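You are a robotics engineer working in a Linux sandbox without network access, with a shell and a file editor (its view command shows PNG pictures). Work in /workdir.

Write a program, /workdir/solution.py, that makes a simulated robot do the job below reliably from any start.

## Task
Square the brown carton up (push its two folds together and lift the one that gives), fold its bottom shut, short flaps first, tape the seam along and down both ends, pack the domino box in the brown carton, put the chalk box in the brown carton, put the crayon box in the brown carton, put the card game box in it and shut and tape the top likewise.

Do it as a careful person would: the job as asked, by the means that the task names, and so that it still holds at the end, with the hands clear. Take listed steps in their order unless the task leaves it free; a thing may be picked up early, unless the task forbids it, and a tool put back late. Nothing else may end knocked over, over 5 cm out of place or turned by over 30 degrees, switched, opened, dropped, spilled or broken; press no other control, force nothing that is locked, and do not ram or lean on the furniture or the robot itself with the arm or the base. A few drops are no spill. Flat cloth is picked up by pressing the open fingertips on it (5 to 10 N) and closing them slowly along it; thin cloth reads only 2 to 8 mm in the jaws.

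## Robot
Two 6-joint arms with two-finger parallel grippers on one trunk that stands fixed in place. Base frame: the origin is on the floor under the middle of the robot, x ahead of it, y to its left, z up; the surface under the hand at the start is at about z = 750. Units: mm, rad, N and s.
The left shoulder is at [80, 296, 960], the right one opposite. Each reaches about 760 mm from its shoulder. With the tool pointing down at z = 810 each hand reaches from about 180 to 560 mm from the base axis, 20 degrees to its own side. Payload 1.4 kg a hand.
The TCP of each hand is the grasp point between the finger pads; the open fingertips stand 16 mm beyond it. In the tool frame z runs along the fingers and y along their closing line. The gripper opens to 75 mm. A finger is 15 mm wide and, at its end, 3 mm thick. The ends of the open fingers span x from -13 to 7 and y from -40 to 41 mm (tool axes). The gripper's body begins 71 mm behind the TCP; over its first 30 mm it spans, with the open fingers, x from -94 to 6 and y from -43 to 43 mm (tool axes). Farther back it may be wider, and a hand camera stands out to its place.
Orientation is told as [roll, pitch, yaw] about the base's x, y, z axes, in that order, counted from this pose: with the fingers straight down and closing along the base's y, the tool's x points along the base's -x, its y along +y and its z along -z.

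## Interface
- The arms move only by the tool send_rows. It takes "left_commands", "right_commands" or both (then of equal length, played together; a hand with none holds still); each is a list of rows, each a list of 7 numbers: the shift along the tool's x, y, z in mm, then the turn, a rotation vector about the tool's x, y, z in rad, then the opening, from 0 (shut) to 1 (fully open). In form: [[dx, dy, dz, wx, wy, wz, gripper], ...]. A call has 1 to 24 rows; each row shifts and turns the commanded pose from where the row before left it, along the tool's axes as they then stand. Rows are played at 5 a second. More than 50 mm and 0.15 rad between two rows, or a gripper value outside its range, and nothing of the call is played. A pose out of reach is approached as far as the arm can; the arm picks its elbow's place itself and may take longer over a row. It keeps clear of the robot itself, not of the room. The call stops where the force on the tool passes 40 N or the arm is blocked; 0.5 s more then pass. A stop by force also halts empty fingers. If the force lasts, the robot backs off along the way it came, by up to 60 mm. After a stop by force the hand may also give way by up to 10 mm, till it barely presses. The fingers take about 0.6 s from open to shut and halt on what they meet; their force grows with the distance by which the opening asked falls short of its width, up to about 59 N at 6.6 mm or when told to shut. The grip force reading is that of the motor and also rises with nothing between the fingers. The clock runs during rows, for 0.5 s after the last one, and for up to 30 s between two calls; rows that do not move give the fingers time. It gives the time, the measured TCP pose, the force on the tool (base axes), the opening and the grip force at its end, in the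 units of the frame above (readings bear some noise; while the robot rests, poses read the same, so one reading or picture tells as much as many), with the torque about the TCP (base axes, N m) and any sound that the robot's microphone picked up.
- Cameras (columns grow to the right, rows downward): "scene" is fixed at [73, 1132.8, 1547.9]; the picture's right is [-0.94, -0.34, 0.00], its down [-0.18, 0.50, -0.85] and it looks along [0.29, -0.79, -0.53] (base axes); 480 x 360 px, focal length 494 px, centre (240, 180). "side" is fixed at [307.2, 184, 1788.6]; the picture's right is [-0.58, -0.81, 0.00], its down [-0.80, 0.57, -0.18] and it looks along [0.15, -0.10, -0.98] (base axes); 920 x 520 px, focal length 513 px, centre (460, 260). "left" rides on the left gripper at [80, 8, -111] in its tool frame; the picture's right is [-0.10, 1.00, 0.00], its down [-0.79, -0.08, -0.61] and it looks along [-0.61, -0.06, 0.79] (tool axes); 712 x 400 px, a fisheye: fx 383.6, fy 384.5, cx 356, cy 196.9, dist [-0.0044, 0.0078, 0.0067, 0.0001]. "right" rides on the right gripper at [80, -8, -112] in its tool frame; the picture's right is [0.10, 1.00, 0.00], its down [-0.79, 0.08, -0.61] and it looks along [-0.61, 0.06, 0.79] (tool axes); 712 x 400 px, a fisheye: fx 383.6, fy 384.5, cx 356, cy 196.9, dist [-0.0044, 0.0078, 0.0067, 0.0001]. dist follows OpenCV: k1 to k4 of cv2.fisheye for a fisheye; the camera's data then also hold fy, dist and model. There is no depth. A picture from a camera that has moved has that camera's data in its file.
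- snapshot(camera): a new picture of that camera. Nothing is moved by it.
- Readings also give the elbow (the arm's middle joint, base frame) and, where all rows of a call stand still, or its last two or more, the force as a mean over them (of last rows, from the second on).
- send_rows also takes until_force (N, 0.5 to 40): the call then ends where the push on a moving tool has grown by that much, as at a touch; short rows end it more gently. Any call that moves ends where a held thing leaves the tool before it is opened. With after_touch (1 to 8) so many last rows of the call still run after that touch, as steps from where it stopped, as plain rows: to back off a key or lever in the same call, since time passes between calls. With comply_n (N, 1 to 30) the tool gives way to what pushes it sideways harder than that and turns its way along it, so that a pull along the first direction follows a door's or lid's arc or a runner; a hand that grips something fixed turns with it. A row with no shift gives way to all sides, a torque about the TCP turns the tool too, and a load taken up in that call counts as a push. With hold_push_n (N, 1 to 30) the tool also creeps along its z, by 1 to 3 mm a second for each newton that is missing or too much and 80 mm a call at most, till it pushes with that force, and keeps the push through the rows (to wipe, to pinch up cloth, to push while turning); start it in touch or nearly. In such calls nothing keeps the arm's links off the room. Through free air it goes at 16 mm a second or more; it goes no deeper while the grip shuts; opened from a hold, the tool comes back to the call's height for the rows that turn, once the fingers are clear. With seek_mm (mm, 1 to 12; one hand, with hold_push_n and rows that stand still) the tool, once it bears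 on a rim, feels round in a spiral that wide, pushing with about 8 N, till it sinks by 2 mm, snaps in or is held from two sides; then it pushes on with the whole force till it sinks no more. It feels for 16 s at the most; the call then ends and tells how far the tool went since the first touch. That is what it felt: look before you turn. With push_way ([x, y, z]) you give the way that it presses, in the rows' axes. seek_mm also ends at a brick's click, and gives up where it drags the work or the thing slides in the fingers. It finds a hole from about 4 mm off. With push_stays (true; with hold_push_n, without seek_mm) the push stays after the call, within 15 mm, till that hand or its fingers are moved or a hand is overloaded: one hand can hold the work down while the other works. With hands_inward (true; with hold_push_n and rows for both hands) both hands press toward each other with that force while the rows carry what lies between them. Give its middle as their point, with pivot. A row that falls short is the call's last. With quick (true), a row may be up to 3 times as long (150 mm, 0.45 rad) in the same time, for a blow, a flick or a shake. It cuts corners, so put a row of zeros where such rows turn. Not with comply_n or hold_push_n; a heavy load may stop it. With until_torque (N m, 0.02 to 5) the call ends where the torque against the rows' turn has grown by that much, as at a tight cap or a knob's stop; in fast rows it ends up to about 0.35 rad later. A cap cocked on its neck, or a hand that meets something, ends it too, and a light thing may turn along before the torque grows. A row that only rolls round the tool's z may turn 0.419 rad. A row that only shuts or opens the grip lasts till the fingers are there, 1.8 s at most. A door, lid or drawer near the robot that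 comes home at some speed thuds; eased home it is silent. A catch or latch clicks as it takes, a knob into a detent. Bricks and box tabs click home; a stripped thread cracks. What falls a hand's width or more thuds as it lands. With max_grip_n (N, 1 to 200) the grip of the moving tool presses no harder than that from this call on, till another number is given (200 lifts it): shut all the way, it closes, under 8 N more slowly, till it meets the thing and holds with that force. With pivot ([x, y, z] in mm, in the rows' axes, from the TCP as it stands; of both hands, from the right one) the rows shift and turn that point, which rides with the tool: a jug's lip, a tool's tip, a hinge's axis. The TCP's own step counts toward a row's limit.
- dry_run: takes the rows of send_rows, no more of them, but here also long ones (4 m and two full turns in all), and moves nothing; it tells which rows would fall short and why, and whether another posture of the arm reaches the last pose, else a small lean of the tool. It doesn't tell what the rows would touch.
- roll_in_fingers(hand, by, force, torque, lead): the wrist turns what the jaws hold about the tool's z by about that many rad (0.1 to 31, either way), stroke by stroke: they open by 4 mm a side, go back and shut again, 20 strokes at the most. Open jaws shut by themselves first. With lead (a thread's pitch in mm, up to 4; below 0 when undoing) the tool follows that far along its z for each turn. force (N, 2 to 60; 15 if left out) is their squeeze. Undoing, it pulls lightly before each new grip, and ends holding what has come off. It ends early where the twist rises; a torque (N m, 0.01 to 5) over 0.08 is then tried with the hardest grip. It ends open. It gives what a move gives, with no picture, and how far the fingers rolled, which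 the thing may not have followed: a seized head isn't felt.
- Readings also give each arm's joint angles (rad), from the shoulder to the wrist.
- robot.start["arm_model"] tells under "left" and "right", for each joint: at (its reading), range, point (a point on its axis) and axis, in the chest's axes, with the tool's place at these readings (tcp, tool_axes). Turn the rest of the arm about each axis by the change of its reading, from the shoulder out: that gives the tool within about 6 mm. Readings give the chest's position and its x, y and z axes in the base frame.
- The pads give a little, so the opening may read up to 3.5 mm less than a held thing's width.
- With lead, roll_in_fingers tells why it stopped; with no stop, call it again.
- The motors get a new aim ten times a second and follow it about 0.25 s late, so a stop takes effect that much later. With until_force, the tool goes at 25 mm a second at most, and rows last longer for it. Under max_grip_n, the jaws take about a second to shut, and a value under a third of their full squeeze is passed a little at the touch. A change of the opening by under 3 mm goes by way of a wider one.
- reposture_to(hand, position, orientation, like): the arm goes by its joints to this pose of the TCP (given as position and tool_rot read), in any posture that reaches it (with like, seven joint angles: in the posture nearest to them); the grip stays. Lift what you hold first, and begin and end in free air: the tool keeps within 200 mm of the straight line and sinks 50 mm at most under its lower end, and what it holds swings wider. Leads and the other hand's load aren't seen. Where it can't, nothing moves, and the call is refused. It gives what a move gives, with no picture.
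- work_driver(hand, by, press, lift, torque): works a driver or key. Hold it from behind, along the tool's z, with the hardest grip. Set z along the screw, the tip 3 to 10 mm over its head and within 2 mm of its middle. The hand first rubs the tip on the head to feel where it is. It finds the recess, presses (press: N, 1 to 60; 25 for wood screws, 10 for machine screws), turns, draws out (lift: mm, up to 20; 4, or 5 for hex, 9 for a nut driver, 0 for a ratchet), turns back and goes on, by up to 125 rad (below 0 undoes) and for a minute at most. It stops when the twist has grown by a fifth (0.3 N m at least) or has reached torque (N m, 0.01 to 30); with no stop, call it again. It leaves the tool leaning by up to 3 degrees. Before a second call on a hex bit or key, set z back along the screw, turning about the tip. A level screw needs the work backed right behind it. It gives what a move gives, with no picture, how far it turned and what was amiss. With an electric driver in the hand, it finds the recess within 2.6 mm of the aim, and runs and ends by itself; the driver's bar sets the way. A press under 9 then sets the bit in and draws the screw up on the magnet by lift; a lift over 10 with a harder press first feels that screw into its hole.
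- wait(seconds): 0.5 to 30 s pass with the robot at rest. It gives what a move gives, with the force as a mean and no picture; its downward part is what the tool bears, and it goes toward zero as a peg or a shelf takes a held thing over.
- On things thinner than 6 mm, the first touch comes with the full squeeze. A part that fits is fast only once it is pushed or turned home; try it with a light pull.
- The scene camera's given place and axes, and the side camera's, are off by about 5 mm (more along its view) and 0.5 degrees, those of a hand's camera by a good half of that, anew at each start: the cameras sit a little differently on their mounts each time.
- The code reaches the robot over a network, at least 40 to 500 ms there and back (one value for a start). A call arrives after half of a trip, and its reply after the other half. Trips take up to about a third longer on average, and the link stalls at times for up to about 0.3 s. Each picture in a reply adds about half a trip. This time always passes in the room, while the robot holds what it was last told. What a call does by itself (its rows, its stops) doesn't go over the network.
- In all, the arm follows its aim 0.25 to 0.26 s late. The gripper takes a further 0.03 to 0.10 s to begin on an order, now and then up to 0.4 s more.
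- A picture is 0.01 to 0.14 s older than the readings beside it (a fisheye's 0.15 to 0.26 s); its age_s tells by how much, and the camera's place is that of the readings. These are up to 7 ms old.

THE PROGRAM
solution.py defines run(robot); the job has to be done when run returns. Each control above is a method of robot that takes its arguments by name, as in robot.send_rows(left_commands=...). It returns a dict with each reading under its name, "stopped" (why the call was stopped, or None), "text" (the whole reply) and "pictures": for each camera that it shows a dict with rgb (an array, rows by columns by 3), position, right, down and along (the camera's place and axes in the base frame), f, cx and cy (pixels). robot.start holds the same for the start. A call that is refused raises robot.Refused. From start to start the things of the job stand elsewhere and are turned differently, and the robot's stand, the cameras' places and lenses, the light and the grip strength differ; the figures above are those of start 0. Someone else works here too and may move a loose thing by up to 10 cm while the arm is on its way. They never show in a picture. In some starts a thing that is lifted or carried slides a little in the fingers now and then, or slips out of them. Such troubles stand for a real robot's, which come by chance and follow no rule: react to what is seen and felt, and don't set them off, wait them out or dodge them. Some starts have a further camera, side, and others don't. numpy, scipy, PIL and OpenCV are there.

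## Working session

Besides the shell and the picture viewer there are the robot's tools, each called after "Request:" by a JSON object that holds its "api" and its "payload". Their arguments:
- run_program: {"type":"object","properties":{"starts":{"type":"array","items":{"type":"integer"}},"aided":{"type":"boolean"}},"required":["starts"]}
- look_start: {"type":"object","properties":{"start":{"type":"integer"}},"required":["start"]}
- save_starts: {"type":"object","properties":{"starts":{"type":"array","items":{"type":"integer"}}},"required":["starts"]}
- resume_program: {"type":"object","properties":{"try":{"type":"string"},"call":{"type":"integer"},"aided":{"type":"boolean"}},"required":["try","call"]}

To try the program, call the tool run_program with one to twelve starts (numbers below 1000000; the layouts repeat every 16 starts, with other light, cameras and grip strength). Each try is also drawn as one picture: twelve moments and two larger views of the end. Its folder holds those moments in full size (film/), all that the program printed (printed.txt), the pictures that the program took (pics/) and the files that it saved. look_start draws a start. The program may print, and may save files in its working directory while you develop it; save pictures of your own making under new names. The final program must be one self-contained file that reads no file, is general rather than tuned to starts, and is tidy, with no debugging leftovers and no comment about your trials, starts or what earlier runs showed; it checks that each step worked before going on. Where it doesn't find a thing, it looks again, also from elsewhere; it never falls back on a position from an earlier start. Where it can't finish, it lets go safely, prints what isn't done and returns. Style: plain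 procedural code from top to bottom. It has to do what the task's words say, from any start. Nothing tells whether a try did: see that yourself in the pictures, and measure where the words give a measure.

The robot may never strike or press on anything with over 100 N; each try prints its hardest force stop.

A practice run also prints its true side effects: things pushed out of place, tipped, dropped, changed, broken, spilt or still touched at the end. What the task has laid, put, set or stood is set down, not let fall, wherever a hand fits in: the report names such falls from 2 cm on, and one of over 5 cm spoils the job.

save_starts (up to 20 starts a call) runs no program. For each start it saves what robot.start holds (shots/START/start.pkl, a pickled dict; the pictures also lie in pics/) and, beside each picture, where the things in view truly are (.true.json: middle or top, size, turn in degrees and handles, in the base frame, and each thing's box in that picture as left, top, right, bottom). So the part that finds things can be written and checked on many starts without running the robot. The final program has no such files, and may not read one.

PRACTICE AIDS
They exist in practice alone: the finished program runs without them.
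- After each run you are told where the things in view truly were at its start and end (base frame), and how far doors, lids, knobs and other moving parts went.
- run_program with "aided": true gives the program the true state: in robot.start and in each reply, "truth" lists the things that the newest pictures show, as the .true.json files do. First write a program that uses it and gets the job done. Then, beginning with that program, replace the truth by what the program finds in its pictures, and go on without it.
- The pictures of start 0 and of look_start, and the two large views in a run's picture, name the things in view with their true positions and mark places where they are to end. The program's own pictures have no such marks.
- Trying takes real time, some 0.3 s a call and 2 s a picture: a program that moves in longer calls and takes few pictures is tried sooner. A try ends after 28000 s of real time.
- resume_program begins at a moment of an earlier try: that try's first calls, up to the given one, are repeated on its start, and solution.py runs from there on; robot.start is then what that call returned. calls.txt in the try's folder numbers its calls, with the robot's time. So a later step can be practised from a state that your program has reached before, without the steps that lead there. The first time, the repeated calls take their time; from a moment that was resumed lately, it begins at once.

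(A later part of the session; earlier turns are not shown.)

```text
truly, at the end (base frame, mm): brown carton middle [390.0, 180.0, 761.0], turned -90.0 degrees; domino box middle [539.0, 381.0, 777.0], turned -23.0 degrees; brown carton inside top [345.0, 180.0, 832.0], turned -90.0 degrees; chalk box middle [247.0, -127.0, 774.0], turned -58.0 degrees; crayon box middle [348.0, 376.0, 773.0], turned -96.0 degrees; card game box middle [550.0, 43.0, 771.0], turned -99.0 degrees; brown carton left bottom flap middle [308.0, 210.0, 767.0], turned to 0.0 degrees (shut 90.0, open 0.0); brown carton front bottom flap middle [304.0, 180.0, 761.0], turned to 0.0 degrees (shut 90.0, open 0.0); brown carton back bottom flap middle [304.0, 40.0, 770.0], turned to 0.0 degrees (shut 90.0, open 0.0); brown carton left wall middle [390.0, 210.0, 767.0], turned to 2.0 degrees (shut 90.0, open 0.0); brown carton right bottom flap middle [308.0, 10.0, 763.0], turned to -0.0 degrees (shut 90.0, open 0.0); black work board middle [390.0, 110.0, 754.0], turned -90.0 degrees; brown carton back wall middle [390.0, 40.0, 770.0], turned to 178.0 degrees (shut 90.0, open 0.0); brown carton right wall middle [390.0, 10.0, 763.0], turned to 2.0 degrees (shut 90.0, open 0.0); brown carton left top flap middle [472.0, 210.0, 767.0], turned to 0.0 degrees (shut 90.0, open 0.0); brown carton front top flap middle [476.0, 180.0, 761.0], turned to 0.0 degrees (shut 90.0, open 0.0)
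truly, parts that move: brown carton back bottom flap turns from 90 (shut) to 0 (open) degrees: 0 at the start, 0 to 0 on the way, 0 at the end; brown carton left bottom flap turns from 90 (shut) to 0 (open) degrees: 0 at the start, 0 to 0 on the way, 0 at the end; brown carton front bottom flap turns from 90 (shut) to 0 (open) degrees: 0 at the start, 0 to 0 on the way, 0 at the end; brown carton back wall turns from 90 (shut) to 0 (open) degrees: 178 at the start, 178 to 178 on the way, 178 at the end; brown carton left wall turns from 90 (shut) to 0 (open) degrees: 2 at the start, 2 to 2 on the way, 2 at the end; brown carton back top flap turns from 90 (shut) to 0 (open) degrees: 0 at the start, 0 to 0 on the way, 0 at the end; brown carton left top flap turns from 90 (shut) to 0 (open) degrees: 0 at the start, 0 to 0 on the way, 0 at the end; brown carton front top flap turns from 90 (shut) to 0 (open) degrees: 0 at the start, 0 to 0 on the way, 0 at the end
drop 0.32 forth 62
  lies [592.0, -262.0, 788.0] yaw 114.0 tilt 0 h [[646.0, -341.0, 788.0]]
  home [396.0, -253.0, 788.0] yaw 0.0 tilt 0 h [[302.0, -270.0, 788.0]] 132
drop 0.49 forth 175
  lies [618.0, -236.0, 806.0] yaw 146.0 tilt 90 h [[695.0, -287.0, 784.0]]
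  fallen 28 (array([ 587.6, -225.6,    0. ]), np.int64(148), -90) [[2.34, 579.57, -197.6, 0.0, 90.0], [4.51, 587.57, -225.6, 148.0, -90.0], [2.14, 587.57, -237.6, 20.0, 180.0]] 13 cpu 4 [618.0, -236.0, 806.0] yaw 146.0 tilt 90 h [[695.0, -287.0, 784.0]]
  fallen 35 (array([ 587.6, -225.6,    0. ]), np.int64(148), -90) [[2.33, 579.57, -197.6, 0.0, 90.0], [4.53, 587.57, -225.6, 148.0, -90.0], [2.13, 587.57, -233.6, 20.0, 180.0]] 13 cpu 4 [618.0, -236.0, 806.0] yaw 146.0 tilt 90 h [[695.0, -287.0, 784.0]]
  fallen 42 (array([ 587.6, -225.6,    0. ]), np.int64(148), -90) [[2.36, 579.57, -197.6, 0.0, 90.0], [4.55, 587.57, -225.6, 148.0, -90.0], [2.41, 615.57, -217.6, 152.0, 180.0]] 13 cpu 3 [618.0, -236.0, 806.0] yaw 146.0 tilt 90 h [[695.0, -287.0, 784.0]]
  fallen 49 (array([ 587.6, -225.6,    0. ]), np.int64(148), -90) [[2.3, 579.57, -197.6, 0.0, 90.0], [4.51, 587.57, -225.6, 148.0, -90.0], [2.45, 615.57, -217.6, 152.0, 180.0]] 13 cpu 4 [618.0, -236.0, 806.0] yaw 146.0 tilt 90 h [[695.0, -287.0, 784.0]]
Gave up (the tape gun could not be laid face up). Not done: exp; end
t 574.4 cpu 85 MB 358 C 390 110 765 top 1.00 -0.00 -0.00 az 90 th 2 b 0 -0 0 0 t 0 ? 0 ?

start 5: the program ran to its end; ended at 468 s after 404 calls; force stops 0; side effects: none; picture: runs/076_start5/film.png
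truly, at the start (base frame, mm): brown carton middle [390.0, 80.0, 761.0], turned -90.0 degrees; domino box middle [474.0, 288.0, 777.0], turned 108.0 degrees; brown carton inside top [345.0, 80.0, 832.0], turned -90.0 degrees; chalk box middle [397.0, -232.0, 774.0], turned 91.0 degrees; crayon box middle [268.0, 286.0, 773.0], turned 16.0 degrees; card game box middle [501.0, -226.0, 771.0], turned 34.0 degrees; brown carton left bottom flap middle [308.0, 110.0, 767.0], turned to 0.0 degrees (shut 90.0, open 0.0); brown carton left wall middle [390.0, 110.0, 767.0], turned to 2.0 degrees (shut 90.0, open 0.0); brown carton front bottom flap middle [304.0, 80.0, 761.0], turned to 0.0 degrees (shut 90.0, open 0.0); brown carton left top flap middle [472.0, 110.0, 767.0], turned to 0.0 degrees (shut 90.0, open 0.0); red tape gun middle [398.0, -350.0, 788.0], turned 0.0 degrees; brown carton front top flap middle [476.0, 80.0, 761.0], turned to 0.0 degrees (shut 90.0, open 0.0); black work board middle [390.0, 10.0, 754.0], turned -90.0 degrees; base tier left door middle [356.0, 481.0, 871.0], turned to 0.0 degrees (shut 0.0, open 150.0); base tier front snap bead middle [465.0, 487.0, 967.0], slid to 0.0 (shut 0.0, open 4.0); brown carton back bottom flap middle [304.0, -60.0, 770.0], turned to 0.0 degrees (shut 90.0, open 0.0)
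truly, at the end (base frame, mm): brown carton middle [378.0, 92.0, 761.0], turned -88.0 degrees; domino box middle [474.0, 288.0, 777.0], turned 108.0 degrees; brown carton inside top [333.0, 90.0, 833.0], turned -88.0 degrees; chalk box middle [395.0, -233.0, 774.0], turned 92.0 degrees; crayon box middle [268.0, 286.0, 773.0], turned 16.0 degrees; card game box middle [501.0, -226.0, 771.0], turned 34.0 degrees; brown carton left bottom flap middle [294.0, 119.0, 767.0], turned to 0.4 degrees (shut 90.0, open 0.0); brown carton right bottom flap middle [301.0, -81.0, 763.0], turned to -0.0 degrees (shut 90.0, open 0.0); brown carton front bottom flap middle [291.0, 89.0, 761.0], turned to -0.0 degrees (shut 90.0, open 0.0); brown carton back bottom flap middle [296.0, -51.0, 769.0], turned to 0.3 degrees (shut 90.0, open 0.0); brown carton left wall middle [377.0, 122.0, 767.0], turned to 2.0 degrees (shut 90.0, open 0.0); brown carton right wall middle [383.0, -79.0, 763.0], turned to 2.0 degrees (shut 90.0, open 0.0); brown carton back wall middle [382.0, -48.0, 770.0], turned to 178.0 degrees (shut 90.0, open 0.0); brown carton left top flap middle [459.0, 124.0, 767.0], turned to 0.3 degrees (shut 90.0, open 0.0); black work board middle [390.0, 10.0, 754.0], turned -90.0 degrees; brown carton front top flap middle [464.0, 94.0, 761.0], turned to 0.0 degrees (shut 90.0, open 0.0)
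truly, parts that move: brown carton left bottom flap turns from 90 (shut) to 0 (open) degrees: 0 at the start, 0 to 0.4 on the way, 0.4 at the end; brown carton left wall turns from 90 (shut) to 0 (open) degrees: 2 at the start, 2 to 2 on the way, 2 at the end; brown carton front bottom flap turns from 90 (shut) to 0 (open) degrees: 0 at the start, -0.1 to 0 on the way, -0 at the end; brown carton left top flap turns from 90 (shut) to 0 (open) degrees: 0 at the start, 0 to 0.3 on the way, 0.3 at the end; brown carton front top flap turns from 90 (shut) to 0 (open) degrees: 0 at the start, 0 to 0.2 on the way, 0 at the end; base tier left door turns from 0 (shut) to 150 (open) degrees: 0 at the start, 0 to 0 on the way, 0 at the end; base tier front snap bead slides from 0 (shut) to 4 (open) mm: 0 at the start, 0 to 0 on the way, 0 at the end; brown carton back bottom flap turns from 90 (shut) to 0 (open) degrees: 0 at the start, 0 to 0.3 on the way, 0.3 at the end
drop 0.58 back 63
  lies [509.0, -75.0, 798.0] yaw -141.0 tilt 2 h [[571.0, -3.0, 800.0]]
  home [396.0, -349.0, 788.0] yaw 0.0 tilt 0 h [[302.0, -366.0, 788.0]] 153
drop 0.50 forth 193
  lies [566.0, -71.0, 791.0] yaw -171.0 tilt 6 h [[655.0, -39.0, 783.0]]
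  home [395.0, -349.0, 788.0] yaw 0.0 tilt 0 h [[301.0, -365.0, 788.0]] 258
drop 0.41 back 301
  lies [670.0, -314.0, 777.0] yaw -86.0 tilt 176 h [[681.0, -220.0, 771.0]]
Gave up (the tape gun could not be gripped). Not done: exp; end
t 467.9 cpu 47 MB 299 C 380 21 765 top 1.00 0.03 -0.00 az 92 th 2 b 0 -0 -0 0 t 0 ? 0 ?

start 7: the program ran to its end; ended at 401 s after 300 calls; force stops 0; side effects: none; picture: runs/076_start7/film.png
truly, at the start (base frame, mm): brown carton middle [331.0, 82.0, 761.0], turned -96.0 degrees; domino box middle [533.0, 178.0, 777.0], turned 82.0 degrees; brown carton inside top [287.0, 86.0, 832.0], turned -96.0 degrees; chalk box middle [288.0, -311.0, 774.0], turned -109.0 degrees; crayon box middle [433.0, 246.0, 773.0], turned 30.0 degrees; card game box middle [495.0, -323.0, 771.0], turned -69.0 degrees; base tier left door middle [336.0, 387.0, 871.0], turned to 0.0 degrees (shut 0.0, open 150.0); base tier front snap bead middle [445.0, 389.0, 967.0], slid to 0.0 (shut 0.0, open 4.0); brown carton back wall middle [316.0, -57.0, 770.0], turned to 178.0 degrees (shut 90.0, open 0.0); brown carton back bottom flap middle [230.0, -48.0, 770.0], turned to 0.0 degrees (shut 90.0, open 0.0); brown carton left wall middle [334.0, 112.0, 767.0], turned to 2.0 degrees (shut 90.0, open 0.0); brown carton back top flap middle [402.0, -67.0, 770.0], turned to 0.0 degrees (shut 90.0, open 0.0); black work board middle [390.0, -90.0, 754.0], turned -90.0 degrees; brown carton left bottom flap middle [252.0, 121.0, 767.0], turned to 0.0 degrees (shut 90.0, open 0.0); base tier door frame middle [445.0, 387.0, 846.0], turned to 90.0 degrees (shut 0.0, open 90.0); brown carton left top flap middle [416.0, 103.0, 767.0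], turned to 0.0 degrees (shut 90.0, open 0.0)
truly, at the end (base frame, mm): domino box middle [533.0, 178.0, 777.0], turned 82.0 degrees; brown carton inside top [285.0, 96.0, 832.0], turned -99.0 degrees; chalk box middle [288.0, -311.0, 774.0], turned -109.0 degrees; crayon box middle [433.0, 246.0, 773.0], turned 30.0 degrees; card game box middle [497.0, -335.0, 771.0], turned -71.0 degrees; brown carton left bottom flap middle [252.0, 131.0, 767.0], turned to 0.0 degrees (shut 90.0, open 0.0); brown carton front bottom flap middle [243.0, 102.0, 761.0], turned to 0.0 degrees (shut 90.0, open 0.0); brown carton left wall middle [333.0, 119.0, 767.0], turned to 2.0 degrees (shut 90.0, open 0.0); red tape gun middle [389.0, -444.0, 788.0], turned 0.0 degrees; base tier left door middle [336.0, 387.0, 871.0], turned to 0.0 degrees (shut 0.0, open 150.0); base tier front snap bead middle [445.0, 389.0, 967.0], slid to 0.0 (shut 0.0, open 4.0); brown carton back bottom flap middle [222.0, -36.0, 770.0], turned to 0.0 degrees (shut 90.0, open 0.0); brown carton left top flap middle [415.0, 107.0, 767.0], turned to 0.0 degrees (shut 90.0, open 0.0); brown carton front top flap middle [414.0, 76.0, 761.0], turned to 0.0 degrees (shut 90.0, open 0.0); brown carton back wall middle [308.0, -49.0, 770.0], turned to 178.0 degrees (shut 90.0, open 0.0); brown carton right bottom flap middle [222.0, -67.0, 763.0], turned to 0.0 degrees (shut 90.0, open 0.0)
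truly, parts that move: base tier left door turns from 0 (shut) to 150 (open) degrees: 0 at the start, 0 to 0 on the way, 0 at the end; base tier front snap bead slides from 0 (shut) to 4 (open) mm: 0 at the start, 0 to 0 on the way, 0 at the end; brown carton back wall turns from 90 (shut) to 0 (open) degrees: 178 at the start, 178 to 178 on the way, 178 at the end; brown carton back bottom flap turns from 90 (shut) to 0 (open) degrees: 0 at the start, 0 to 0 on the way, 0 at the end; brown carton left wall turns from 90 (shut) to 0 (open) degrees: 2 at the start, 2 to 2 on the way, 2 at the end; brown carton back top flap turns from 90 (shut) to 0 (open) degrees: 0 at the start, 0 to 0.6 on the way, 0.6 at the end; brown carton left bottom flap turns from 90 (shut) to 0 (open) degrees: 0 at the start, 0 to 0 on the way, 0 at the end; base tier door frame turns from 0 (shut) to 90 (open) degrees: 90 at the start, 90 to 90 on the way, 90 at the end
drop 0.62 forth 60
  lies [607.0, -260.0, 785.0] yaw 100.0 tilt 10 h [[640.0, -349.0, 779.0]]
  home [395.0, -448.0, 788.0] yaw 0.0 tilt 0 h [[301.0, -465.0, 788.0]] 128
drop 0.47 back 172
  lies [449.0, -400.0, 799.0] yaw 91.0 tilt 21 h [[467.0, -493.0, 794.0]]
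  home [395.0, -447.0, 788.0] yaw 0.0 tilt 0 h [[301.0, -465.0, 788.0]] 215
drop 0.26 back 257
  lies [464.0, -407.0, 801.0] yaw 89.0 tilt 27 h [[478.0, -501.0, 793.0]]
  home [389.0, -444.0, 788.0] yaw 0.0 tilt 0 h [[296.0, -462.0, 788.0]] 300
All steps are done.
t 399.1 cpu 33 MB 302 C 318 20 766 top 0.99 -0.15 0.00 az 81 th 2 b 0 0 0 0 t 0 ? 0 ?

start 8: the program ran to its end; ended at 502 s after 492 calls; force stops 0; side effects: none; picture: runs/076_start8/film.png
truly, at the start (base frame, mm): brown carton middle [390.0, 80.0, 761.0], turned -90.0 degrees; domino box middle [477.0, 357.0, 777.0], turned -48.0 degrees; brown carton inside top [345.0, 80.0, 832.0], turned -90.0 degrees; chalk box middle [300.0, -225.0, 774.0], turned 2.0 degrees; crayon box middle [249.0, 251.0, 773.0], turned -47.0 degrees; card game box middle [537.0, -224.0, 771.0], turned -66.0 degrees; brown carton back bottom flap middle [304.0, -60.0, 770.0], turned to 0.0 degrees (shut 90.0, open 0.0); brown carton left bottom flap middle [308.0, 110.0, 767.0], turned to 0.0 degrees (shut 90.0, open 0.0); brown carton left wall middle [390.0, 110.0, 767.0], turned to 2.0 degrees (shut 90.0, open 0.0); brown carton back wall middle [390.0, -60.0, 770.0], turned to 178.0 degrees (shut 90.0, open 0.0); brown carton front bottom flap middle [304.0, 80.0, 761.0], turned to 0.0 degrees (shut 90.0, open 0.0); brown carton left top flap middle [472.0, 110.0, 767.0], turned to 0.0 degrees (shut 90.0, open 0.0); black work board middle [390.0, 10.0, 754.0], turned -90.0 degrees; brown carton front top flap middle [476.0, 80.0, 761.0], turned to 0.0 degrees (shut 90.0, open 0.0); brown carton back top flap middle [476.0, -60.0, 770.0], turned to 0.0 degrees (shut 90.0, open 0.0);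 base tier left door middle [342.0, 490.0, 871.0], turned to 0.0 degrees (shut 0.0, open 150.0)
truly, at the end (base frame, mm): brown carton middle [351.0, 107.0, 761.0], turned -78.0 degrees; domino box middle [477.0, 357.0, 777.0], turned -48.0 degrees; brown carton inside top [307.0, 97.0, 832.0], turned -78.0 degrees; chalk box middle [300.0, -225.0, 774.0], turned 2.0 degrees; crayon box middle [249.0, 251.0, 773.0], turned -47.0 degrees; card game box middle [568.0, -215.0, 771.0], turned -52.0 degrees; brown carton left bottom flap middle [264.0, 119.0, 767.0], turned to 0.2 degrees (shut 90.0, open 0.0); brown carton front bottom flap middle [267.0, 89.0, 761.0], turned to 0.1 degrees (shut 90.0, open 0.0); brown carton back bottom flap middle [296.0, -48.0, 769.0], turned to 0.1 degrees (shut 90.0, open 0.0); brown carton left wall middle [344.0, 136.0, 767.0], turned to 2.0 degrees (shut 90.0, open 0.0); brown carton back wall middle [381.0, -30.0, 770.0], turned to 178.0 degrees (shut 90.0, open 0.0); brown carton left top flap middle [425.0, 154.0, 767.0], turned to 0.2 degrees (shut 90.0, open 0.0); brown carton front top flap middle [435.0, 125.0, 761.0], turned to -0.0 degrees (shut 90.0, open 0.0); black work board middle [390.0, 10.0, 754.0], turned -90.0 degrees; base tier left door middle [342.0, 490.0, 871.0], turned to 0.0 degrees (shut 0.0, open 150.0); brown carton back top flap middle [465.0, -12.0, 769.0], turned to 0.4 degrees (shut 90.0, open 0.0)
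truly, parts that move: brown carton back bottom flap turns from 90 (shut) to 0 (open) degrees: 0 at the start, 0 to 0.1 on the way, 0.1 at the end; brown carton left bottom flap turns from 90 (shut) to 0 (open) degrees: 0 at the start, 0 to 0.2 on the way, 0.2 at the end; brown carton left wall turns from 90 (shut) to 0 (open) degrees: 2 at the start, 2 to 2 on the way, 2 at the end; brown carton back wall turns from 90 (shut) to 0 (open) degrees: 178 at the start, 178 to 178 on the way, 178 at the end; brown carton front bottom flap turns from 90 (shut) to 0 (open) degrees: 0 at the start, 0 to 0.1 on the way, 0.1 at the end; brown carton left top flap turns from 90 (shut) to 0 (open) degrees: 0 at the start, 0 to 0.2 on the way, 0.2 at the end; brown carton front top flap turns from 90 (shut) to 0 (open) degrees: 0 at the start, 0 to 0 on the way, -0 at the end; brown carton back top flap turns from 90 (shut) to 0 (open) degrees: 0 at the start, 0 to 0.8 on the way, 0.4 at the end
drop 0.53 forth 60
  lies [628.0, -185.0, 781.0] yaw 98.0 tilt 4 h [[659.0, -275.0, 779.0]]
  home [398.0, -352.0, 788.0] yaw 0.0 tilt 0 h [[305.0, -369.0, 788.0]] 140
drop 0.43 forth 179
  lies [651.0, -216.0, 780.0] yaw 108.0 tilt 2 h [[696.0, -300.0, 779.0]]
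  home [393.0, -352.0, 788.0] yaw 0.0 tilt 0 h [[300.0, -370.0, 788.0]] 266
drop 0.53 forth 305
  lies [590.0, -314.0, 806.0] yaw 151.0 tilt 90 h [[671.0, -360.0, 784.0]]
  fallen 43 (array([ 559.8, -305.8,    0. ]), np.int64(152), -90) [[1.96, 551.81, -281.83, -4.0, 90.0], [3.29, 559.81, -305.83, 152.0, -90.0], [1.96, 651.81, -309.83, 144.0, 180.0]] 13 cpu 4 [590.0, -314.0, 806.0] yaw 151.0 tilt 90 h [[671.0, -360.0, 784.0]]
  fallen 50 (array([ 559.8, -305.8,    0. ]), np.int64(152), -90) [[1.96, 555.81, -281.83, 0.0, 90.0], [3.29, 559.81, -305.83, 152.0, -90.0], [2.02, 651.81, -305.83, 144.0, 180.0]] 13 cpu 4 [590.0, -314.0, 806.0] yaw 151.0 tilt 90 h [[671.0, -360.0, 784.0]]
  fallen 57 (array([ 559.8, -305.8,    0. ]), np.int64(152), -90) [[1.9, 547.81, 258.17, -48.0, 90.0], [3.32, 559.81, -305.83, 152.0, -90.0], [2.01, 651.81, -305.83, 144.0, 180.0]] 13 cpu 4 [590.0, -314.0, 806.0] yaw 151.0 tilt 90 h [[671.0, -360.0, 784.0]]
  fallen 64 (array([ 559.8, -305.8,    0. ]), np.int64(152), -90) [[1.92, 547.81, 258.17, -48.0, 90.0], [3.35, 559.81, -305.83, 152.0, -90.0], [2.01, 651.81, -309.83, 144.0, 180.0]] 13 cpu 4 [590.0, -314.0, 806.0] yaw 151.0 tilt 90 h [[671.0, -360.0, 784.0]]
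Gave up (the tape gun could not be laid face up). Not done: exp; end
t 502.2 cpu 94 MB 356 C 366 38 765 top 0.98 0.21 0.00 az 102 th 2 b 0 0 0 0 t 0 ? -0 ?

start 9: the program ran to its end; ended at 375 s after 246 calls; force stops 0; side effects: none; picture: runs/076_start9/film.png
truly, at the start (base frame, mm): domino box middle [513.0, 315.0, 777.0], turned -111.0 degrees; brown carton inside top [345.0, 80.0, 832.0], turned -90.0 degrees; chalk box middle [235.0, -83.0, 774.0], turned -96.0 degrees; crayon box middle [234.0, 249.0, 773.0], turned 110.0 degrees; card game box middle [515.0, -232.0, 771.0], turned 25.0 degrees; brown carton back bottom flap middle [304.0, -60.0, 770.0], turned to 0.0 degrees (shut 90.0, open 0.0); brown carton left bottom flap middle [308.0, 110.0, 767.0], turned to 0.0 degrees (shut 90.0, open 0.0); brown carton left wall middle [390.0, 110.0, 767.0], turned to 2.0 degrees (shut 90.0, open 0.0); brown carton back wall middle [390.0, -60.0, 770.0], turned to 178.0 degrees (shut 90.0, open 0.0); brown carton right wall middle [390.0, -90.0, 763.0], turned to 2.0 degrees (shut 90.0, open 0.0); brown carton front bottom flap middle [304.0, 80.0, 761.0], turned to 0.0 degrees (shut 90.0, open 0.0); brown carton left top flap middle [472.0, 110.0, 767.0], turned to 0.0 degrees (shut 90.0, open 0.0); black work board middle [390.0, 10.0, 754.0], turned -90.0 degrees; brown carton front top flap middle [476.0, 80.0, 761.0], turned to 0.0 degrees (shut 90.0, open 0.0); brown carton back top flap middle [476.0, -60.0, 770.0], turned to 0.0 degrees (shut 90.0, open 0.0); base tier left door middle [358.0, 484.0, 871.0], turned to 0.0 degrees (shut 0.0, open 150.0)
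truly, at the end (base frame, mm): brown carton middle [382.0, 99.0, 761.0], turned -90.0 degrees; domino box middle [513.0, 315.0, 777.0], turned -111.0 degrees; brown carton inside top [337.0, 98.0, 833.0], turned -90.0 degrees; chalk box middle [235.0, -83.0, 774.0], turned -96.0 degrees; crayon box middle [234.0, 249.0, 773.0], turned 110.0 degrees; card game box middle [515.0, -232.0, 771.0], turned 25.0 degrees; brown carton left bottom flap middle [299.0, 128.0, 767.0], turned to 0.2 degrees (shut 90.0, open 0.0); brown carton front bottom flap middle [296.0, 98.0, 761.0], turned to -0.1 degrees (shut 90.0, open 0.0); brown carton back bottom flap middle [297.0, -42.0, 770.0], turned to 0.1 degrees (shut 90.0, open 0.0); brown carton left wall middle [382.0, 129.0, 767.0], turned to 2.0 degrees (shut 90.0, open 0.0); brown carton right wall middle [383.0, -72.0, 763.0], turned to 2.0 degrees (shut 90.0, open 0.0); brown carton back wall middle [383.0, -41.0, 770.0], turned to 178.0 degrees (shut 90.0, open 0.0); black work board middle [390.0, 10.0, 754.0], turned -90.0 degrees; brown carton left top flap middle [464.0, 129.0, 767.0], turned to 0.2 degrees (shut 90.0, open 0.0); brown carton front top flap middle [468.0, 99.0, 761.0], turned to 0.0 degrees (shut 90.0, open 0.0); brown carton back top flap middle [469.0, -41.0, 769.0], turned to 0.3 degrees (shut 90.0, open 0.0)
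truly, parts that move: brown carton back bottom flap turns from 90 (shut) to 0 (open) degrees: 0 at the start, 0 to 0.1 on the way, 0.1 at the end; brown carton left bottom flap turns from 90 (shut) to 0 (open) degrees: 0 at the start, 0 to 0.2 on the way, 0.2 at the end; brown carton left wall turns from 90 (shut) to 0 (open) degrees: 2 at the start, 2 to 2 on the way, 2 at the end; brown carton back wall turns from 90 (shut) to 0 (open) degrees: 178 at the start, 178 to 178 on the way, 178 at the end; brown carton right wall turns from 90 (shut) to 0 (open) degrees: 2 at the start, 2 to 2 on the way, 2 at the end; brown carton front bottom flap turns from 90 (shut) to 0 (open) degrees: 0 at the start, -0.1 to 0 on the way, -0.1 at the end; brown carton left top flap turns from 90 (shut) to 0 (open) degrees: 0 at the start, 0 to 0.2 on the way, 0.2 at the end; brown carton front top flap turns from 90 (shut) to 0 (open) degrees: 0 at the start, 0 to 0 on the way, 0 at the end
drop 0.46 forth 59
  lies [583.0, -337.0, 806.0] yaw 129.0 tilt 90 h [[641.0, -409.0, 784.0]]
  fallen 17 (array([ 559.7, -316.1,    0. ]), np.int64(128), -90) [[3.25, 559.73, -320.07, 132.0, 90.0], [5.17, 559.73, -316.07, 128.0, -90.0], [2.55, 643.73, -272.07, 100.0, 180.0]] 13 cpu 4 [583.0, -337.0, 806.0] yaw 129.0 tilt 90 h [[641.0, -409.0, 784.0]]
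  fallen 24 (array([ 559.7, -320.1,    0. ]), np.int64(128), -90) [[3.23, 559.73, -320.07, 132.0, 90.0], [5.15, 559.73, -320.07, 128.0, -90.0], [2.52, 643.73, -272.07, 100.0, 180.0]] 13 cpu 3 [583.0, -337.0, 806.0] yaw 129.0 tilt 90 h [[641.0, -409.0, 784.0]]
  fallen 31 (array([ 559.7, -316.1,    0. ]), np.int64(128), -90) [[3.24, 559.73, -320.07, 132.0, 90.0], [5.2, 559.73, -316.07, 128.0, -90.0], [2.54, 643.73, -272.07, 100.0, 180.0]] 13 cpu 3 [583.0, -337.0, 806.0] yaw 129.0 tilt 90 h [[641.0, -409.0, 784.0]]
  fallen 38 (array([ 559.7, -316.1,    0. ]), np.int64(128), -90) [[3.23, 559.73, -320.07, 132.0, 90.0], [5.15, 559.73, -316.07, 128.0, -90.0], [2.53, 631.73, -284.07, 104.0, 180.0]] 13 cpu 4 [583.0, -337.0, 806.0] yaw 129.0 tilt 90 h [[641.0, -409.0, 784.0]]
Gave up (the tape gun could not be laid face up). Not done: exp; end
t 375.1 cpu 75 MB 358 C 382 28 765 top 1.00 0.01 -0.00 az 90 th 2 b 0 -0 -0 0 t 0 ? 0 ?

start 10: the program ran to its end; ended at 453 s after 361 calls; force stops 0; side effects: none; picture: runs/076_start10/film.png
truly, at the start (base frame, mm): domino box middle [600.0, 174.0, 777.0], turned 98.0 degrees; brown carton inside top [395.0, 80.0, 832.0], turned -90.0 degrees; chalk box middle [350.0, -225.0, 774.0], turned 2.0 degrees; crayon box middle [330.0, 230.0, 773.0], turned 163.0 degrees; card game box middle [485.0, -225.0, 771.0], turned 5.0 degrees; brown carton left bottom flap middle [358.0, 110.0, 767.0], turned to 0.0 degrees (shut 90.0, open 0.0); red tape gun middle [449.0, -350.0, 788.0], turned 0.0 degrees; brown carton front bottom flap middle [354.0, 80.0, 761.0], turned to 0.0 degrees (shut 90.0, open 0.0); brown carton left wall middle [440.0, 110.0, 767.0], turned to 2.0 degrees (shut 90.0, open 0.0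); brown carton back bottom flap middle [354.0, -60.0, 770.0], turned to 0.0 degrees (shut 90.0, open 0.0); black work board middle [440.0, 10.0, 754.0], turned -90.0 degrees; brown carton left top flap middle [522.0, 110.0, 767.0], turned to 0.0 degrees (shut 90.0, open 0.0); brown carton front top flap middle [526.0, 80.0, 761.0], turned to 0.0 degrees (shut 90.0, open 0.0); brown carton right bottom flap middle [358.0, -90.0, 763.0], turned to -0.0 degrees (shut 90.0, open 0.0); brown carton back wall middle [440.0, -60.0, 770.0], turned to 178.0 degrees (shut 90.0, open 0.0); base tier left door middle [386.0, 487.0, 871.0], turned to 0.0 degrees (shut 0.0, open 150.0)
truly, at the end (base frame, mm): brown carton middle [440.0, 83.0, 761.0], turned -90.0 degrees; domino box middle [600.0, 174.0, 777.0], turned 98.0 degrees; brown carton inside top [396.0, 83.0, 832.0], turned -90.0 degrees; chalk box middle [350.0, -225.0, 774.0], turned 2.0 degrees; crayon box middle [330.0, 230.0, 773.0], turned 163.0 degrees; card game box middle [485.0, -224.0, 771.0], turned 5.0 degrees; brown carton left bottom flap middle [358.0, 113.0, 767.0], turned to 0.3 degrees (shut 90.0, open 0.0); brown carton back bottom flap middle [354.0, -57.0, 769.0], turned to 0.2 degrees (shut 90.0, open 0.0); brown carton front bottom flap middle [354.0, 83.0, 761.0], turned to 0.0 degrees (shut 90.0, open 0.0); brown carton left wall middle [440.0, 113.0, 767.0], turned to 2.0 degrees (shut 90.0, open 0.0); brown carton back wall middle [440.0, -57.0, 770.0], turned to 178.0 degrees (shut 90.0, open 0.0); black work board middle [440.0, 10.0, 754.0], turned -90.0 degrees; base tier left door middle [386.0, 487.0, 871.0], turned to 0.0 degrees (shut 0.0, open 150.0); brown carton left top flap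 middle [523.0, 113.0, 767.0], turned to 0.3 degrees (shut 90.0, open 0.0); red tape gun middle [491.0, -372.0, 786.0], turned 151.0 degrees; brown carton front top flap middle [526.0, 83.0, 761.0], turned to 0.0 degrees (shut 90.0, open 0.0)
truly, parts that move: brown carton left bottom flap turns from 90 (shut) to 0 (open) degrees: 0 at the start, 0 to 0.3 on the way, 0.3 at the end; brown carton front bottom flap turns from 90 (shut) to 0 (open) degrees: 0 at the start, 0 to 0 on the way, 0 at the end; brown carton left wall turns from 90 (shut) to 0 (open) degrees: 2 at the start, 2 to 2 on the way, 2 at the end; brown carton back bottom flap turns from 90 (shut) to 0 (open) degrees: 0 at the start, 0 to 0.2 on the way, 0.2 at the end; brown carton left top flap turns from 90 (shut) to 0 (open) degrees: 0 at the start, 0 to 0.3 on the way, 0.3 at the end; brown carton front top flap turns from 90 (shut) to 0 (open) degrees: 0 at the start, 0 to 0 on the way, 0 at the end; brown carton right bottom flap turns from 90 (shut) to 0 (open) degrees: -0 at the start, -0 to -0 on the way, 0 at the end; brown carton back wall turns from 90 (shut) to 0 (open) degrees: 178 at the start, 178 to 178 on the way, 178 at the end
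drop 0.34 forth 61
  lies [629.0, -183.0, 788.0] yaw 124.0 tilt 2 h [[695.0, -250.0, 786.0]]
  home [451.0, -350.0, 788.0] yaw 0.0 tilt 0 h [[357.0, -367.0, 788.0]] 127
drop 0.33 back 173
  lies [491.0, -372.0, 786.0] yaw 151.0 tilt 174 h [[564.0, -433.0, 777.0]]
  fallen 28 (array([ 477.5, -353.6,    0. ]), np.int64(136), -90) [[2.95, 533.5, -393.62, 132.0, 90.0], [3.28, 477.5, -353.62, 136.0, -90.0], [3.25, 557.5, -365.62, 124.0, 180.0]] 13 cpu 3 [491.0, -372.0, 786.0] yaw 151.0 tilt 174 h [[564.0, -433.0, 777.0]]
  fallen 35 (array([ 473.5, -349.6,    0. ]), np.int64(140), -90) [[2.92, 533.5, -393.62, 132.0, 90.0], [3.3, 473.5, -349.62, 140.0, -90.0], [3.21, 557.5, -365.62, 124.0, 180.0]] 13 cpu 4 [491.0, -372.0, 786.0] yaw 151.0 tilt 174 h [[564.0, -433.0, 777.0]]
  fallen 42 (array([ 477.5, -353.6,    0. ]), np.int64(140), -90) [[2.92, 533.5, -393.62, 132.0, 90.0], [3.29, 477.5, -353.62, 140.0, -90.0], [3.23, 557.5, -365.62, 124.0, 180.0]] 13 cpu 4 [491.0, -372.0, 786.0] yaw 151.0 tilt 174 h [[564.0, -433.0, 777.0]]
  fallen 49 (array([ 473.5, -349.6,    0. ]), np.int64(136), -90) [[2.94, 533.5, -393.62, 132.0, 90.0], [3.3, 473.5, -349.62, 136.0, -90.0], [3.23, 557.5, -365.62, 124.0, 180.0]] 13 cpu 4 [491.0, -372.0, 786.0] yaw 151.0 tilt 174 h [[564.0, -433.0, 777.0]]
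Gave up (the tape gun could not be laid face up). Not done: exp; end
t 453.2 cpu 84 MB 359 C 440 13 765 top 1.00 -0.00 0.00 az 90 th 2 b 0 0 0 0 t 0 ? ? ?

start 11: the program ran to its end; ended at 422 s after 335 calls; force stops 0; side effects: none; picture: runs/076_start11/film.png
truly, at the start (base frame, mm): brown carton middle [490.0, 130.0, 761.0], turned -90.0 degrees; domino box middle [580.0, 341.0, 777.0], turned 95.0 degrees; brown carton inside top [445.0, 130.0, 832.0], turned -90.0 degrees; chalk box middle [337.0, 72.0, 774.0], turned -93.0 degrees; crayon box middle [380.0, 378.0, 773.0], turned -120.0 degrees; card game box middle [652.0, -99.0, 771.0], turned -81.0 degrees; brown carton back bottom flap middle [404.0, -10.0, 770.0], turned to 0.0 degrees (shut 90.0, open 0.0); brown carton left bottom flap middle [408.0, 160.0, 767.0], turned to 0.0 degrees (shut 90.0, open 0.0); brown carton front bottom flap middle [404.0, 130.0, 761.0], turned to 0.0 degrees (shut 90.0, open 0.0); brown carton left wall middle [490.0, 160.0, 767.0], turned to 2.0 degrees (shut 90.0, open 0.0); brown carton back wall middle [490.0, -10.0, 770.0], turned to 178.0 degrees (shut 90.0, open 0.0); black work board middle [490.0, 60.0, 754.0], turned -90.0 degrees; base tier left door middle [437.0, 527.0, 871.0], turned to 0.0 degrees (shut 0.0, open 150.0); brown carton left top flap middle [572.0, 160.0, 767.0], turned to 0.0 degrees (shut 90.0, open 0.0); brown carton front top flap middle [576.0, 130.0, 761.0], turned to 0.0 degrees (shut 90.0, open 0.0); brown carton back top flap middle [576.0, -10.0, 770.0], turned to 0.0 degrees (shut 90.0, open 0.0)
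truly, at the end (base frame, mm): brown carton middle [483.0, 168.0, 761.0], turned -87.0 degrees; domino box middle [580.0, 341.0, 777.0], turned 95.0 degrees; brown carton inside top [438.0, 165.0, 833.0], turned -87.0 degrees; chalk box middle [336.0, 72.0, 774.0], turned -92.0 degrees; crayon box middle [380.0, 378.0, 773.0], turned -120.0 degrees; card game box middle [652.0, -99.0, 771.0], turned -81.0 degrees; brown carton left bottom flap middle [399.0, 193.0, 767.0], turned to 0.3 degrees (shut 90.0, open 0.0); brown carton front bottom flap middle [397.0, 163.0, 761.0], turned to -0.0 degrees (shut 90.0, open 0.0); brown carton back bottom flap middle [405.0, 23.0, 769.0], turned to 0.1 degrees (shut 90.0, open 0.0); brown carton left wall middle [481.0, 198.0, 767.0], turned to 2.0 degrees (shut 90.0, open 0.0); brown carton back wall middle [491.0, 28.0, 770.0], turned to 178.0 degrees (shut 90.0, open 0.0); black work board middle [490.0, 60.0, 754.0], turned -90.0 degrees; brown carton left top flap middle [564.0, 203.0, 767.0], turned to 0.3 degrees (shut 90.0, open 0.0); red tape gun middle [572.0, -332.0, 806.0], turned 117.0 degrees
truly, parts that move: brown carton back bottom flap turns from 90 (shut) to 0 (open) degrees: 0 at the start, 0 to 0.1 on the way, 0.1 at the end; brown carton left bottom flap turns from 90 (shut) to 0 (open) degrees: 0 at the start, 0 to 0.3 on the way, 0.3 at the end; brown carton front bottom flap turns from 90 (shut) to 0 (open) degrees: 0 at the start, 0 to 0 on the way, -0 at the end; brown carton left wall turns from 90 (shut) to 0 (open) degrees: 2 at the start, 2 to 2 on the way, 2 at the end; brown carton back wall turns from 90 (shut) to 0 (open) degrees: 178 at the start, 178 to 178 on the way, 178 at the end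; base tier left door turns from 0 (shut) to 150 (open) degrees: 0 at the start, 0 to 0 on the way, 0 at the end; brown carton left top flap turns from 90 (shut) to 0 (open) degrees: 0 at the start, 0 to 0.3 on the way, 0.3 at the end; brown carton front top flap turns from 90 (shut) to 0 (open) degrees: 0 at the start, 0 to 0.1 on the way, 0.1 at the end
  lies [523.0, -353.0, 788.0] yaw 51.0 tilt 0 h [[477.0, -436.0, 788.0]]
  home [497.0, -300.0, 788.0] yaw 0.0 tilt 0 h [[404.0, -318.0, 788.0]] 105
drop 0.41 back 147
  lies [572.0, -332.0, 806.0] yaw 117.0 tilt 90 h [[614.0, -414.0, 784.0]]
  fallen 26 (array([ 556.5, -305.9,    0. ]), np.int64(116), -90) [[2.57, 548.55, -289.92, -76.0, 90.0], [4.67, 556.55, -305.92, 116.0, -90.0], [2.43, 604.55, -309.92, 112.0, 180.0]] 13 cpu 3 [572.0, -332.0, 806.0] yaw 117.0 tilt 90 h [[614.0, -414.0, 784.0]]
  fallen 33 (array([ 556.5, -305.9,    0. ]), np.int64(116), -90) [[2.58, 544.55, -289.92, -68.0, 90.0], [4.66, 556.55, -305.92, 116.0, -90.0], [2.5, 584.55, -313.92, 120.0, 180.0]] 13 cpu 3 [572.0, -332.0, 806.0] yaw 117.0 tilt 90 h [[614.0, -414.0, 784.0]]
  fallen 40 (array([ 556.5, -305.9,    0. ]), np.int64(116), -90) [[2.53, 544.55, -289.92, -68.0, 90.0], [4.6, 556.55, -305.92, 116.0, -90.0], [2.44, 584.55, -313.92, 120.0, 180.0]] 13 cpu 4 [572.0, -332.0, 806.0] yaw 117.0 tilt 90 h [[614.0, -414.0, 784.0]]
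  fallen 47 (array([ 552.5, -305.9,    0. ]), np.int64(120), -90) [[2.59, 548.55, -289.92, -76.0, 90.0], [4.66, 552.55, -305.92, 120.0, -90.0], [2.52, 584.55, -313.92, 120.0, 180.0]] 13 cpu 4 [572.0, -332.0, 806.0] yaw 117.0 tilt 90 h [[614.0, -414.0, 784.0]]
Gave up (the tape gun could not be laid face up). Not done: exp; end
t 422.3 cpu 79 MB 360 C 487 98 765 top 1.00 0.06 0.00 az 93 th 2 b 0 0 -0 0 t 0 ? ? ?

start 12: the program ran to its end; ended at 520 s after 441 calls; force stops 0; side effects: none; picture: runs/076_start12/film.png
truly, at the start (base frame, mm): brown carton middle [390.0, -20.0, 761.0], turned -90.0 degrees; domino box middle [459.0, 255.0, 777.0], turned -44.0 degrees; brown carton inside top [345.0, -20.0, 832.0], turned -90.0 degrees; chalk box middle [249.0, -311.0, 774.0], turned 36.0 degrees; crayon box middle [334.0, 135.0, 773.0], turned -38.0 degrees; card game box middle [435.0, -325.0, 771.0], turned 5.0 degrees; brown carton left bottom flap middle [308.0, 10.0, 767.0], turned to 0.0 degrees (shut 90.0, open 0.0); brown carton left wall middle [390.0, 10.0, 767.0], turned to 2.0 degrees (shut 90.0, open 0.0); brown carton back bottom flap middle [304.0, -160.0, 770.0], turned to 0.0 degrees (shut 90.0, open 0.0); brown carton front bottom flap middle [304.0, -20.0, 761.0], turned to 0.0 degrees (shut 90.0, open 0.0); brown carton back wall middle [390.0, -160.0, 770.0], turned to 178.0 degrees (shut 90.0, open 0.0); brown carton left top flap middle [472.0, 10.0, 767.0], turned to 0.0 degrees (shut 90.0, open 0.0); black work board middle [390.0, -90.0, 754.0], turned -90.0 degrees; brown carton front top flap middle [476.0, -20.0, 761.0], turned to 0.0 degrees (shut 90.0, open 0.0); base tier left door middle [336.0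, 387.0, 871.0], turned to 0.0 degrees (shut 0.0, open 150.0); brown carton back top flap middle [476.0, -160.0, 770.0], turned to 0.0 degrees (shut 90.0, open 0.0)
truly, at the end (base frame, mm): brown carton middle [389.0, -19.0, 761.0], turned -90.0 degrees; domino box middle [459.0, 255.0, 777.0], turned -44.0 degrees; brown carton inside top [345.0, -19.0, 833.0], turned -90.0 degrees; chalk box middle [249.0, -311.0, 774.0], turned 36.0 degrees; crayon box middle [334.0, 135.0, 773.0], turned -38.0 degrees; card game box middle [421.0, -322.0, 771.0], turned -2.0 degrees; brown carton back bottom flap middle [303.0, -159.0, 769.0], turned to 0.1 degrees (shut 90.0, open 0.0); base tier left door middle [336.0, 387.0, 871.0], turned to 0.0 degrees (shut 0.0, open 150.0); brown carton back wall middle [390.0, -159.0, 770.0], turned to 178.0 degrees (shut 90.0, open 0.0); base tier front snap bead middle [445.0, 389.0, 967.0], slid to 0.0 (shut 0.0, open 4.0); brown carton left bottom flap middle [307.0, 11.0, 767.0], turned to 0.4 degrees (shut 90.0, open 0.0); brown carton front bottom flap middle [303.0, -19.0, 761.0], turned to -0.0 degrees (shut 90.0, open 0.0); black work board middle [390.0, -90.0, 754.0], turned -90.0 degrees; brown carton left wall middle [389.0, 11.0, 767.0], turned to 2.0 degrees (shut 90.0, open 0.0); brown carton back top flap middle [476.0, -159.0, 769.0], turned to 0.5 degrees (shut 90.0, open 0.0); base tier door frame middle [445.0, 387.0, 846.0], turned to 90.0 degrees (shut 0.0, open 90.0)
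truly, parts that move: brown carton left bottom flap turns from 90 (shut) to 0 (open) degrees: 0 at the start, 0 to 0.4 on the way, 0.4 at the end; brown carton left wall turns from 90 (shut) to 0 (open) degrees: 2 at the start, 2 to 2 on the way, 2 at the end; brown carton back bottom flap turns from 90 (shut) to 0 (open) degrees: 0 at the start, 0 to 0.1 on the way, 0.1 at the end; brown carton front bottom flap turns from 90 (shut) to 0 (open) degrees: 0 at the start, 0 to 0 on the way, -0 at the end; brown carton back wall turns from 90 (shut) to 0 (open) degrees: 178 at the start, 178 to 178 on the way, 178 at the end; brown carton left top flap turns from 90 (shut) to 0 (open) degrees: 0 at the start, 0 to 0.4 on the way, 0.4 at the end; brown carton front top flap turns from 90 (shut) to 0 (open) degrees: 0 at the start, 0 to 0.1 on the way, 0.1 at the end; base tier left door turns from 0 (shut) to 150 (open) degrees: 0 at the start, 0 to 0 on the way, 0 at the end
/workdir/dev/steps.py:94: UserWarning: Optimal rotation is not uniquely or poorly defined for the given sets of vectors.
  R=Rot.align_vectors(Q-Q.mean(0),P-P.mean(0))[0].as_matrix()
drop 0.34 forth 60
  lies [519.0, -351.0, 795.0] yaw 96.0 tilt 12 h [[546.0, -442.0, 789.0]]
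  home [394.0, -446.0, 788.0] yaw 0.0 tilt 0 h [[301.0, -463.0, 788.0]] 104
drop 0.39 back 146
  lies [512.0, -365.0, 799.0] yaw 114.0 tilt 15 h [[565.0, -442.0, 784.0]]
  home [398.0, -450.0, 788.0] yaw -1.0 tilt 0 h [[305.0, -466.0, 788.0]] 215
drop 0.39 forth 254
  lies [560.0, -476.0, 806.0] yaw 87.0 tilt 90 h [[556.0, -568.0, 784.0]]
  fallen 37 (array([ 554.7, -443.6,    0. ]), np.int64(88), -90) [[2.97, 582.74, -403.61, -28.0, 90.0], [5.21, 554.74, -443.61, 88.0, -90.0], [2.93, 598.74, -515.61, 80.0, 180.0]] 13 cpu 4 [560.0, -476.0, 806.0] yaw 87.0 tilt 90 h [[556.0, -568.0, 784.0]]
  fallen 44 (array([ 554.7, -443.6,    0. ]), np.int64(88), -90) [[2.94, 574.74, -403.61, -28.0, 90.0], [5.2, 554.74, -443.61, 88.0, -90.0], [2.81, 598.74, -515.61, 80.0, 180.0]] 13 cpu 4 [560.0, -476.0, 806.0] yaw 87.0 tilt 90 h [[556.0, -568.0, 784.0]]
  fallen 51 (array([ 554.7, -443.6,    0. ]), np.int64(88), -90) [[2.98, 582.74, -403.61, -28.0, 90.0], [5.19, 554.74, -443.61, 88.0, -90.0], [3.03, 582.74, -459.61, 88.0, 180.0]] 13 cpu 4 [560.0, -476.0, 806.0] yaw 87.0 tilt 90 h [[556.0, -568.0, 784.0]]
  fallen 58 (array([ 554.7, -443.6,    0. ]), np.int64(88), -90) [[2.97, 574.74, -403.61, -28.0, 90.0], [5.18, 554.74, -443.61, 88.0, -90.0], [2.86, 598.74, -515.61, 80.0, 180.0]] 13 cpu 4 [560.0, -476.0, 806.0] yaw 87.0 tilt 90 h [[556.0, -568.0, 784.0]]
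Gave up (the tape gun could not be laid face up). Not done: exp; end
t 519.8 cpu 90 MB 363 C 389 -89 766 top 1.00 0.00 0.01 az 90 th 2 b 0 0 -0 0 t ? ? ? 0

start 13: the program ran to its end; ended at 174 s after 113 calls; force stops 0; side effects: none; picture: runs/076_start13/film.png
truly, at the start (base frame, mm): brown carton middle [390.0, 30.0, 761.0], turned -90.0 degrees; domino box middle [472.0, 263.0, 777.0], turned -18.0 degrees; brown carton inside top [345.0, 30.0, 832.0], turned -90.0 degrees; chalk box middle [388.0, -270.0, 774.0], turned -113.0 degrees; crayon box middle [324.0, 309.0, 773.0], turned -149.0 degrees; card game box middle [510.0, -277.0, 771.0], turned 163.0 degrees; base tier left door middle [344.0, 438.0, 871.0], turned to 0.0 degrees (shut 0.0, open 150.0); brown carton back bottom flap middle [304.0, -110.0, 770.0], turned to 0.0 degrees (shut 90.0, open 0.0); brown carton left bottom flap middle [308.0, 60.0, 767.0], turned to 0.0 degrees (shut 90.0, open 0.0); brown carton left wall middle [390.0, 60.0, 767.0], turned to 2.0 degrees (shut 90.0, open 0.0); base tier front snap bead middle [453.0, 439.0, 967.0], slid to 0.0 (shut 0.0, open 4.0); brown carton right bottom flap middle [308.0, -140.0, 763.0], turned to -0.0 degrees (shut 90.0, open 0.0); brown carton front bottom flap middle [304.0, 30.0, 761.0], turned to 0.0 degrees (shut 90.0, open 0.0); brown carton back wall middle [390.0, -110.0, 770.0], turned to 178.0 degrees (shut 90.0, open 0.0); brown carton left top flap middle [472.0, 60.0, 767.0], turned to 0.0 degrees (shut 90.0, open 0.0); base tier door frame middle [453.0, 437.0, 846.0], turned to 90.0 degrees (shut 0.0, open 90.0)
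truly, at the end (base frame, mm): brown carton middle [389.0, 33.0, 764.0], turned -91.0 degrees; domino box middle [472.0, 263.0, 777.0], turned -18.0 degrees; brown carton inside top [345.0, 31.0, 836.0], turned -91.0 degrees; chalk box middle [388.0, -270.0, 774.0], turned -113.0 degrees; crayon box middle [324.0, 309.0, 773.0], turned -149.0 degrees; card game box middle [510.0, -277.0, 771.0], turned 163.0 degrees; brown carton back bottom flap middle [301.0, -106.0, 768.0], turned to 0.2 degrees (shut 90.0, open 0.0); brown carton right bottom flap middle [304.0, -136.0, 761.0], turned to 0.0 degrees (shut 90.0, open 0.0); brown carton left bottom flap middle [307.0, 64.0, 771.0], turned to 0.1 degrees (shut 90.0, open 0.0); brown carton front bottom flap middle [303.0, 34.0, 764.0], turned to -0.1 degrees (shut 90.0, open 0.0); brown carton back wall middle [387.0, -107.0, 768.0], turned to 178.0 degrees (shut 90.0, open 0.0); brown carton left wall middle [390.0, 63.0, 772.0], turned to 2.0 degrees (shut 90.0, open 0.0); brown carton right wall middle [386.0, -138.0, 761.0], turned to 2.0 degrees (shut 90.0, open 0.0); base tier left door middle [344.0, 438.0, 871.0], turned to 0.0 degrees (shut 0.0, open 150.0); black work board middle [390.0, -40.0, 754.0], turned -90.0 degrees; base tier front snap bead middle [453.0, 439.0, 967.0], slid to 0.0 (shut 0.0, open 4.0)
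truly, parts that move: base tier left door turns from 0 (shut) to 150 (open) degrees: 0 at the start, 0 to 0 on the way, 0 at the end; brown carton back bottom flap turns from 90 (shut) to 0 (open) degrees: 0 at the start, 0 to 0.2 on the way, 0.2 at the end; brown carton left bottom flap turns from 90 (shut) to 0 (open) degrees: 0 at the start, 0 to 0.1 on the way, 0.1 at the end; brown carton left wall turns from 90 (shut) to 0 (open) degrees: 2 at the start, 2 to 2 on the way, 2 at the end; base tier front snap bead slides from 0 (shut) to 4 (open) mm: 0 at the start, 0 to 0 on the way, 0 at the end; brown carton right bottom flap turns from 90 (shut) to 0 (open) degrees: -0 at the start, -0 to -0 on the way, 0 at the end; brown carton front bottom flap turns from 90 (shut) to 0 (open) degrees: 0 at the start, -0.1 to 0 on the way, -0.1 at the end; brown carton back wall turns from 90 (shut) to 0 (open) degrees: 178 at the start, 178 to 178 on the way, 178 at the end
drop 0.54 forth 61
  lies [552.0, -129.0, 788.0] yaw 138.0 tilt 172 h [[609.0, -204.0, 777.0]]
  fallen 17 (array([ 534.5, -101.5,    0. ]), np.int64(136), 180) [[4.67, 514.54, -129.46, 140.0, 90.0], [3.04, 510.54, -125.46, 140.0, -90.0], [5.25, 534.54, -101.46, 136.0, 180.0]] 13 cpu 3 [552.0, -129.0, 788.0] yaw 138.0 tilt 172 h [[609.0, -204.0, 777.0]]
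Gave up (flipped). Not done: exp; end
t 174.2 cpu 34 MB 359 C 388 -37 766 top 1.00 -0.02 0.00 az 89 th 2 b 0 0 -0 0 t ? ? ? ?

start 14: the program ran to its end; ended at 229 s after 202 calls; force stops 0; side effects: none; picture: runs/076_start14/film.png
truly, at the start (base frame, mm): domino box middle [502.0, 206.0, 777.0], turned 116.0 degrees; brown carton inside top [345.0, 30.0, 832.0], turned -90.0 degrees; chalk box middle [300.0, -275.0, 774.0], turned 2.0 degrees; crayon box middle [313.0, 296.0, 773.0], turned -127.0 degrees; card game box middle [499.0, -278.0, 771.0], turned -105.0 degrees; brown carton back bottom flap middle [304.0, -110.0, 770.0], turned to 0.0 degrees (shut 90.0, open 0.0); brown carton left bottom flap middle [308.0, 60.0, 767.0], turned to 0.0 degrees (shut 90.0, open 0.0); brown carton back wall middle [390.0, -110.0, 770.0], turned to 178.0 degrees (shut 90.0, open 0.0); brown carton left wall middle [390.0, 60.0, 767.0], turned to 2.0 degrees (shut 90.0, open 0.0); brown carton front bottom flap middle [304.0, 30.0, 761.0], turned to 0.0 degrees (shut 90.0, open 0.0); black work board middle [390.0, -40.0, 754.0], turned -90.0 degrees; brown carton back top flap middle [476.0, -110.0, 770.0], turned to 0.0 degrees (shut 90.0, open 0.0); brown carton left top flap middle [472.0, 60.0, 767.0], turned to 0.0 degrees (shut 90.0, open 0.0); brown carton front top flap middle [476.0, 30.0, 761.0], turned to 0.0 degrees (shut 90.0, open 0.0); base tier left door middle [368.0, 434.0, 871.0], turned to 0.0 degrees (shut 0.0, open 150.0); red tape gun middle [398.0, -400.0, 788.0], turned 0.0 degrees
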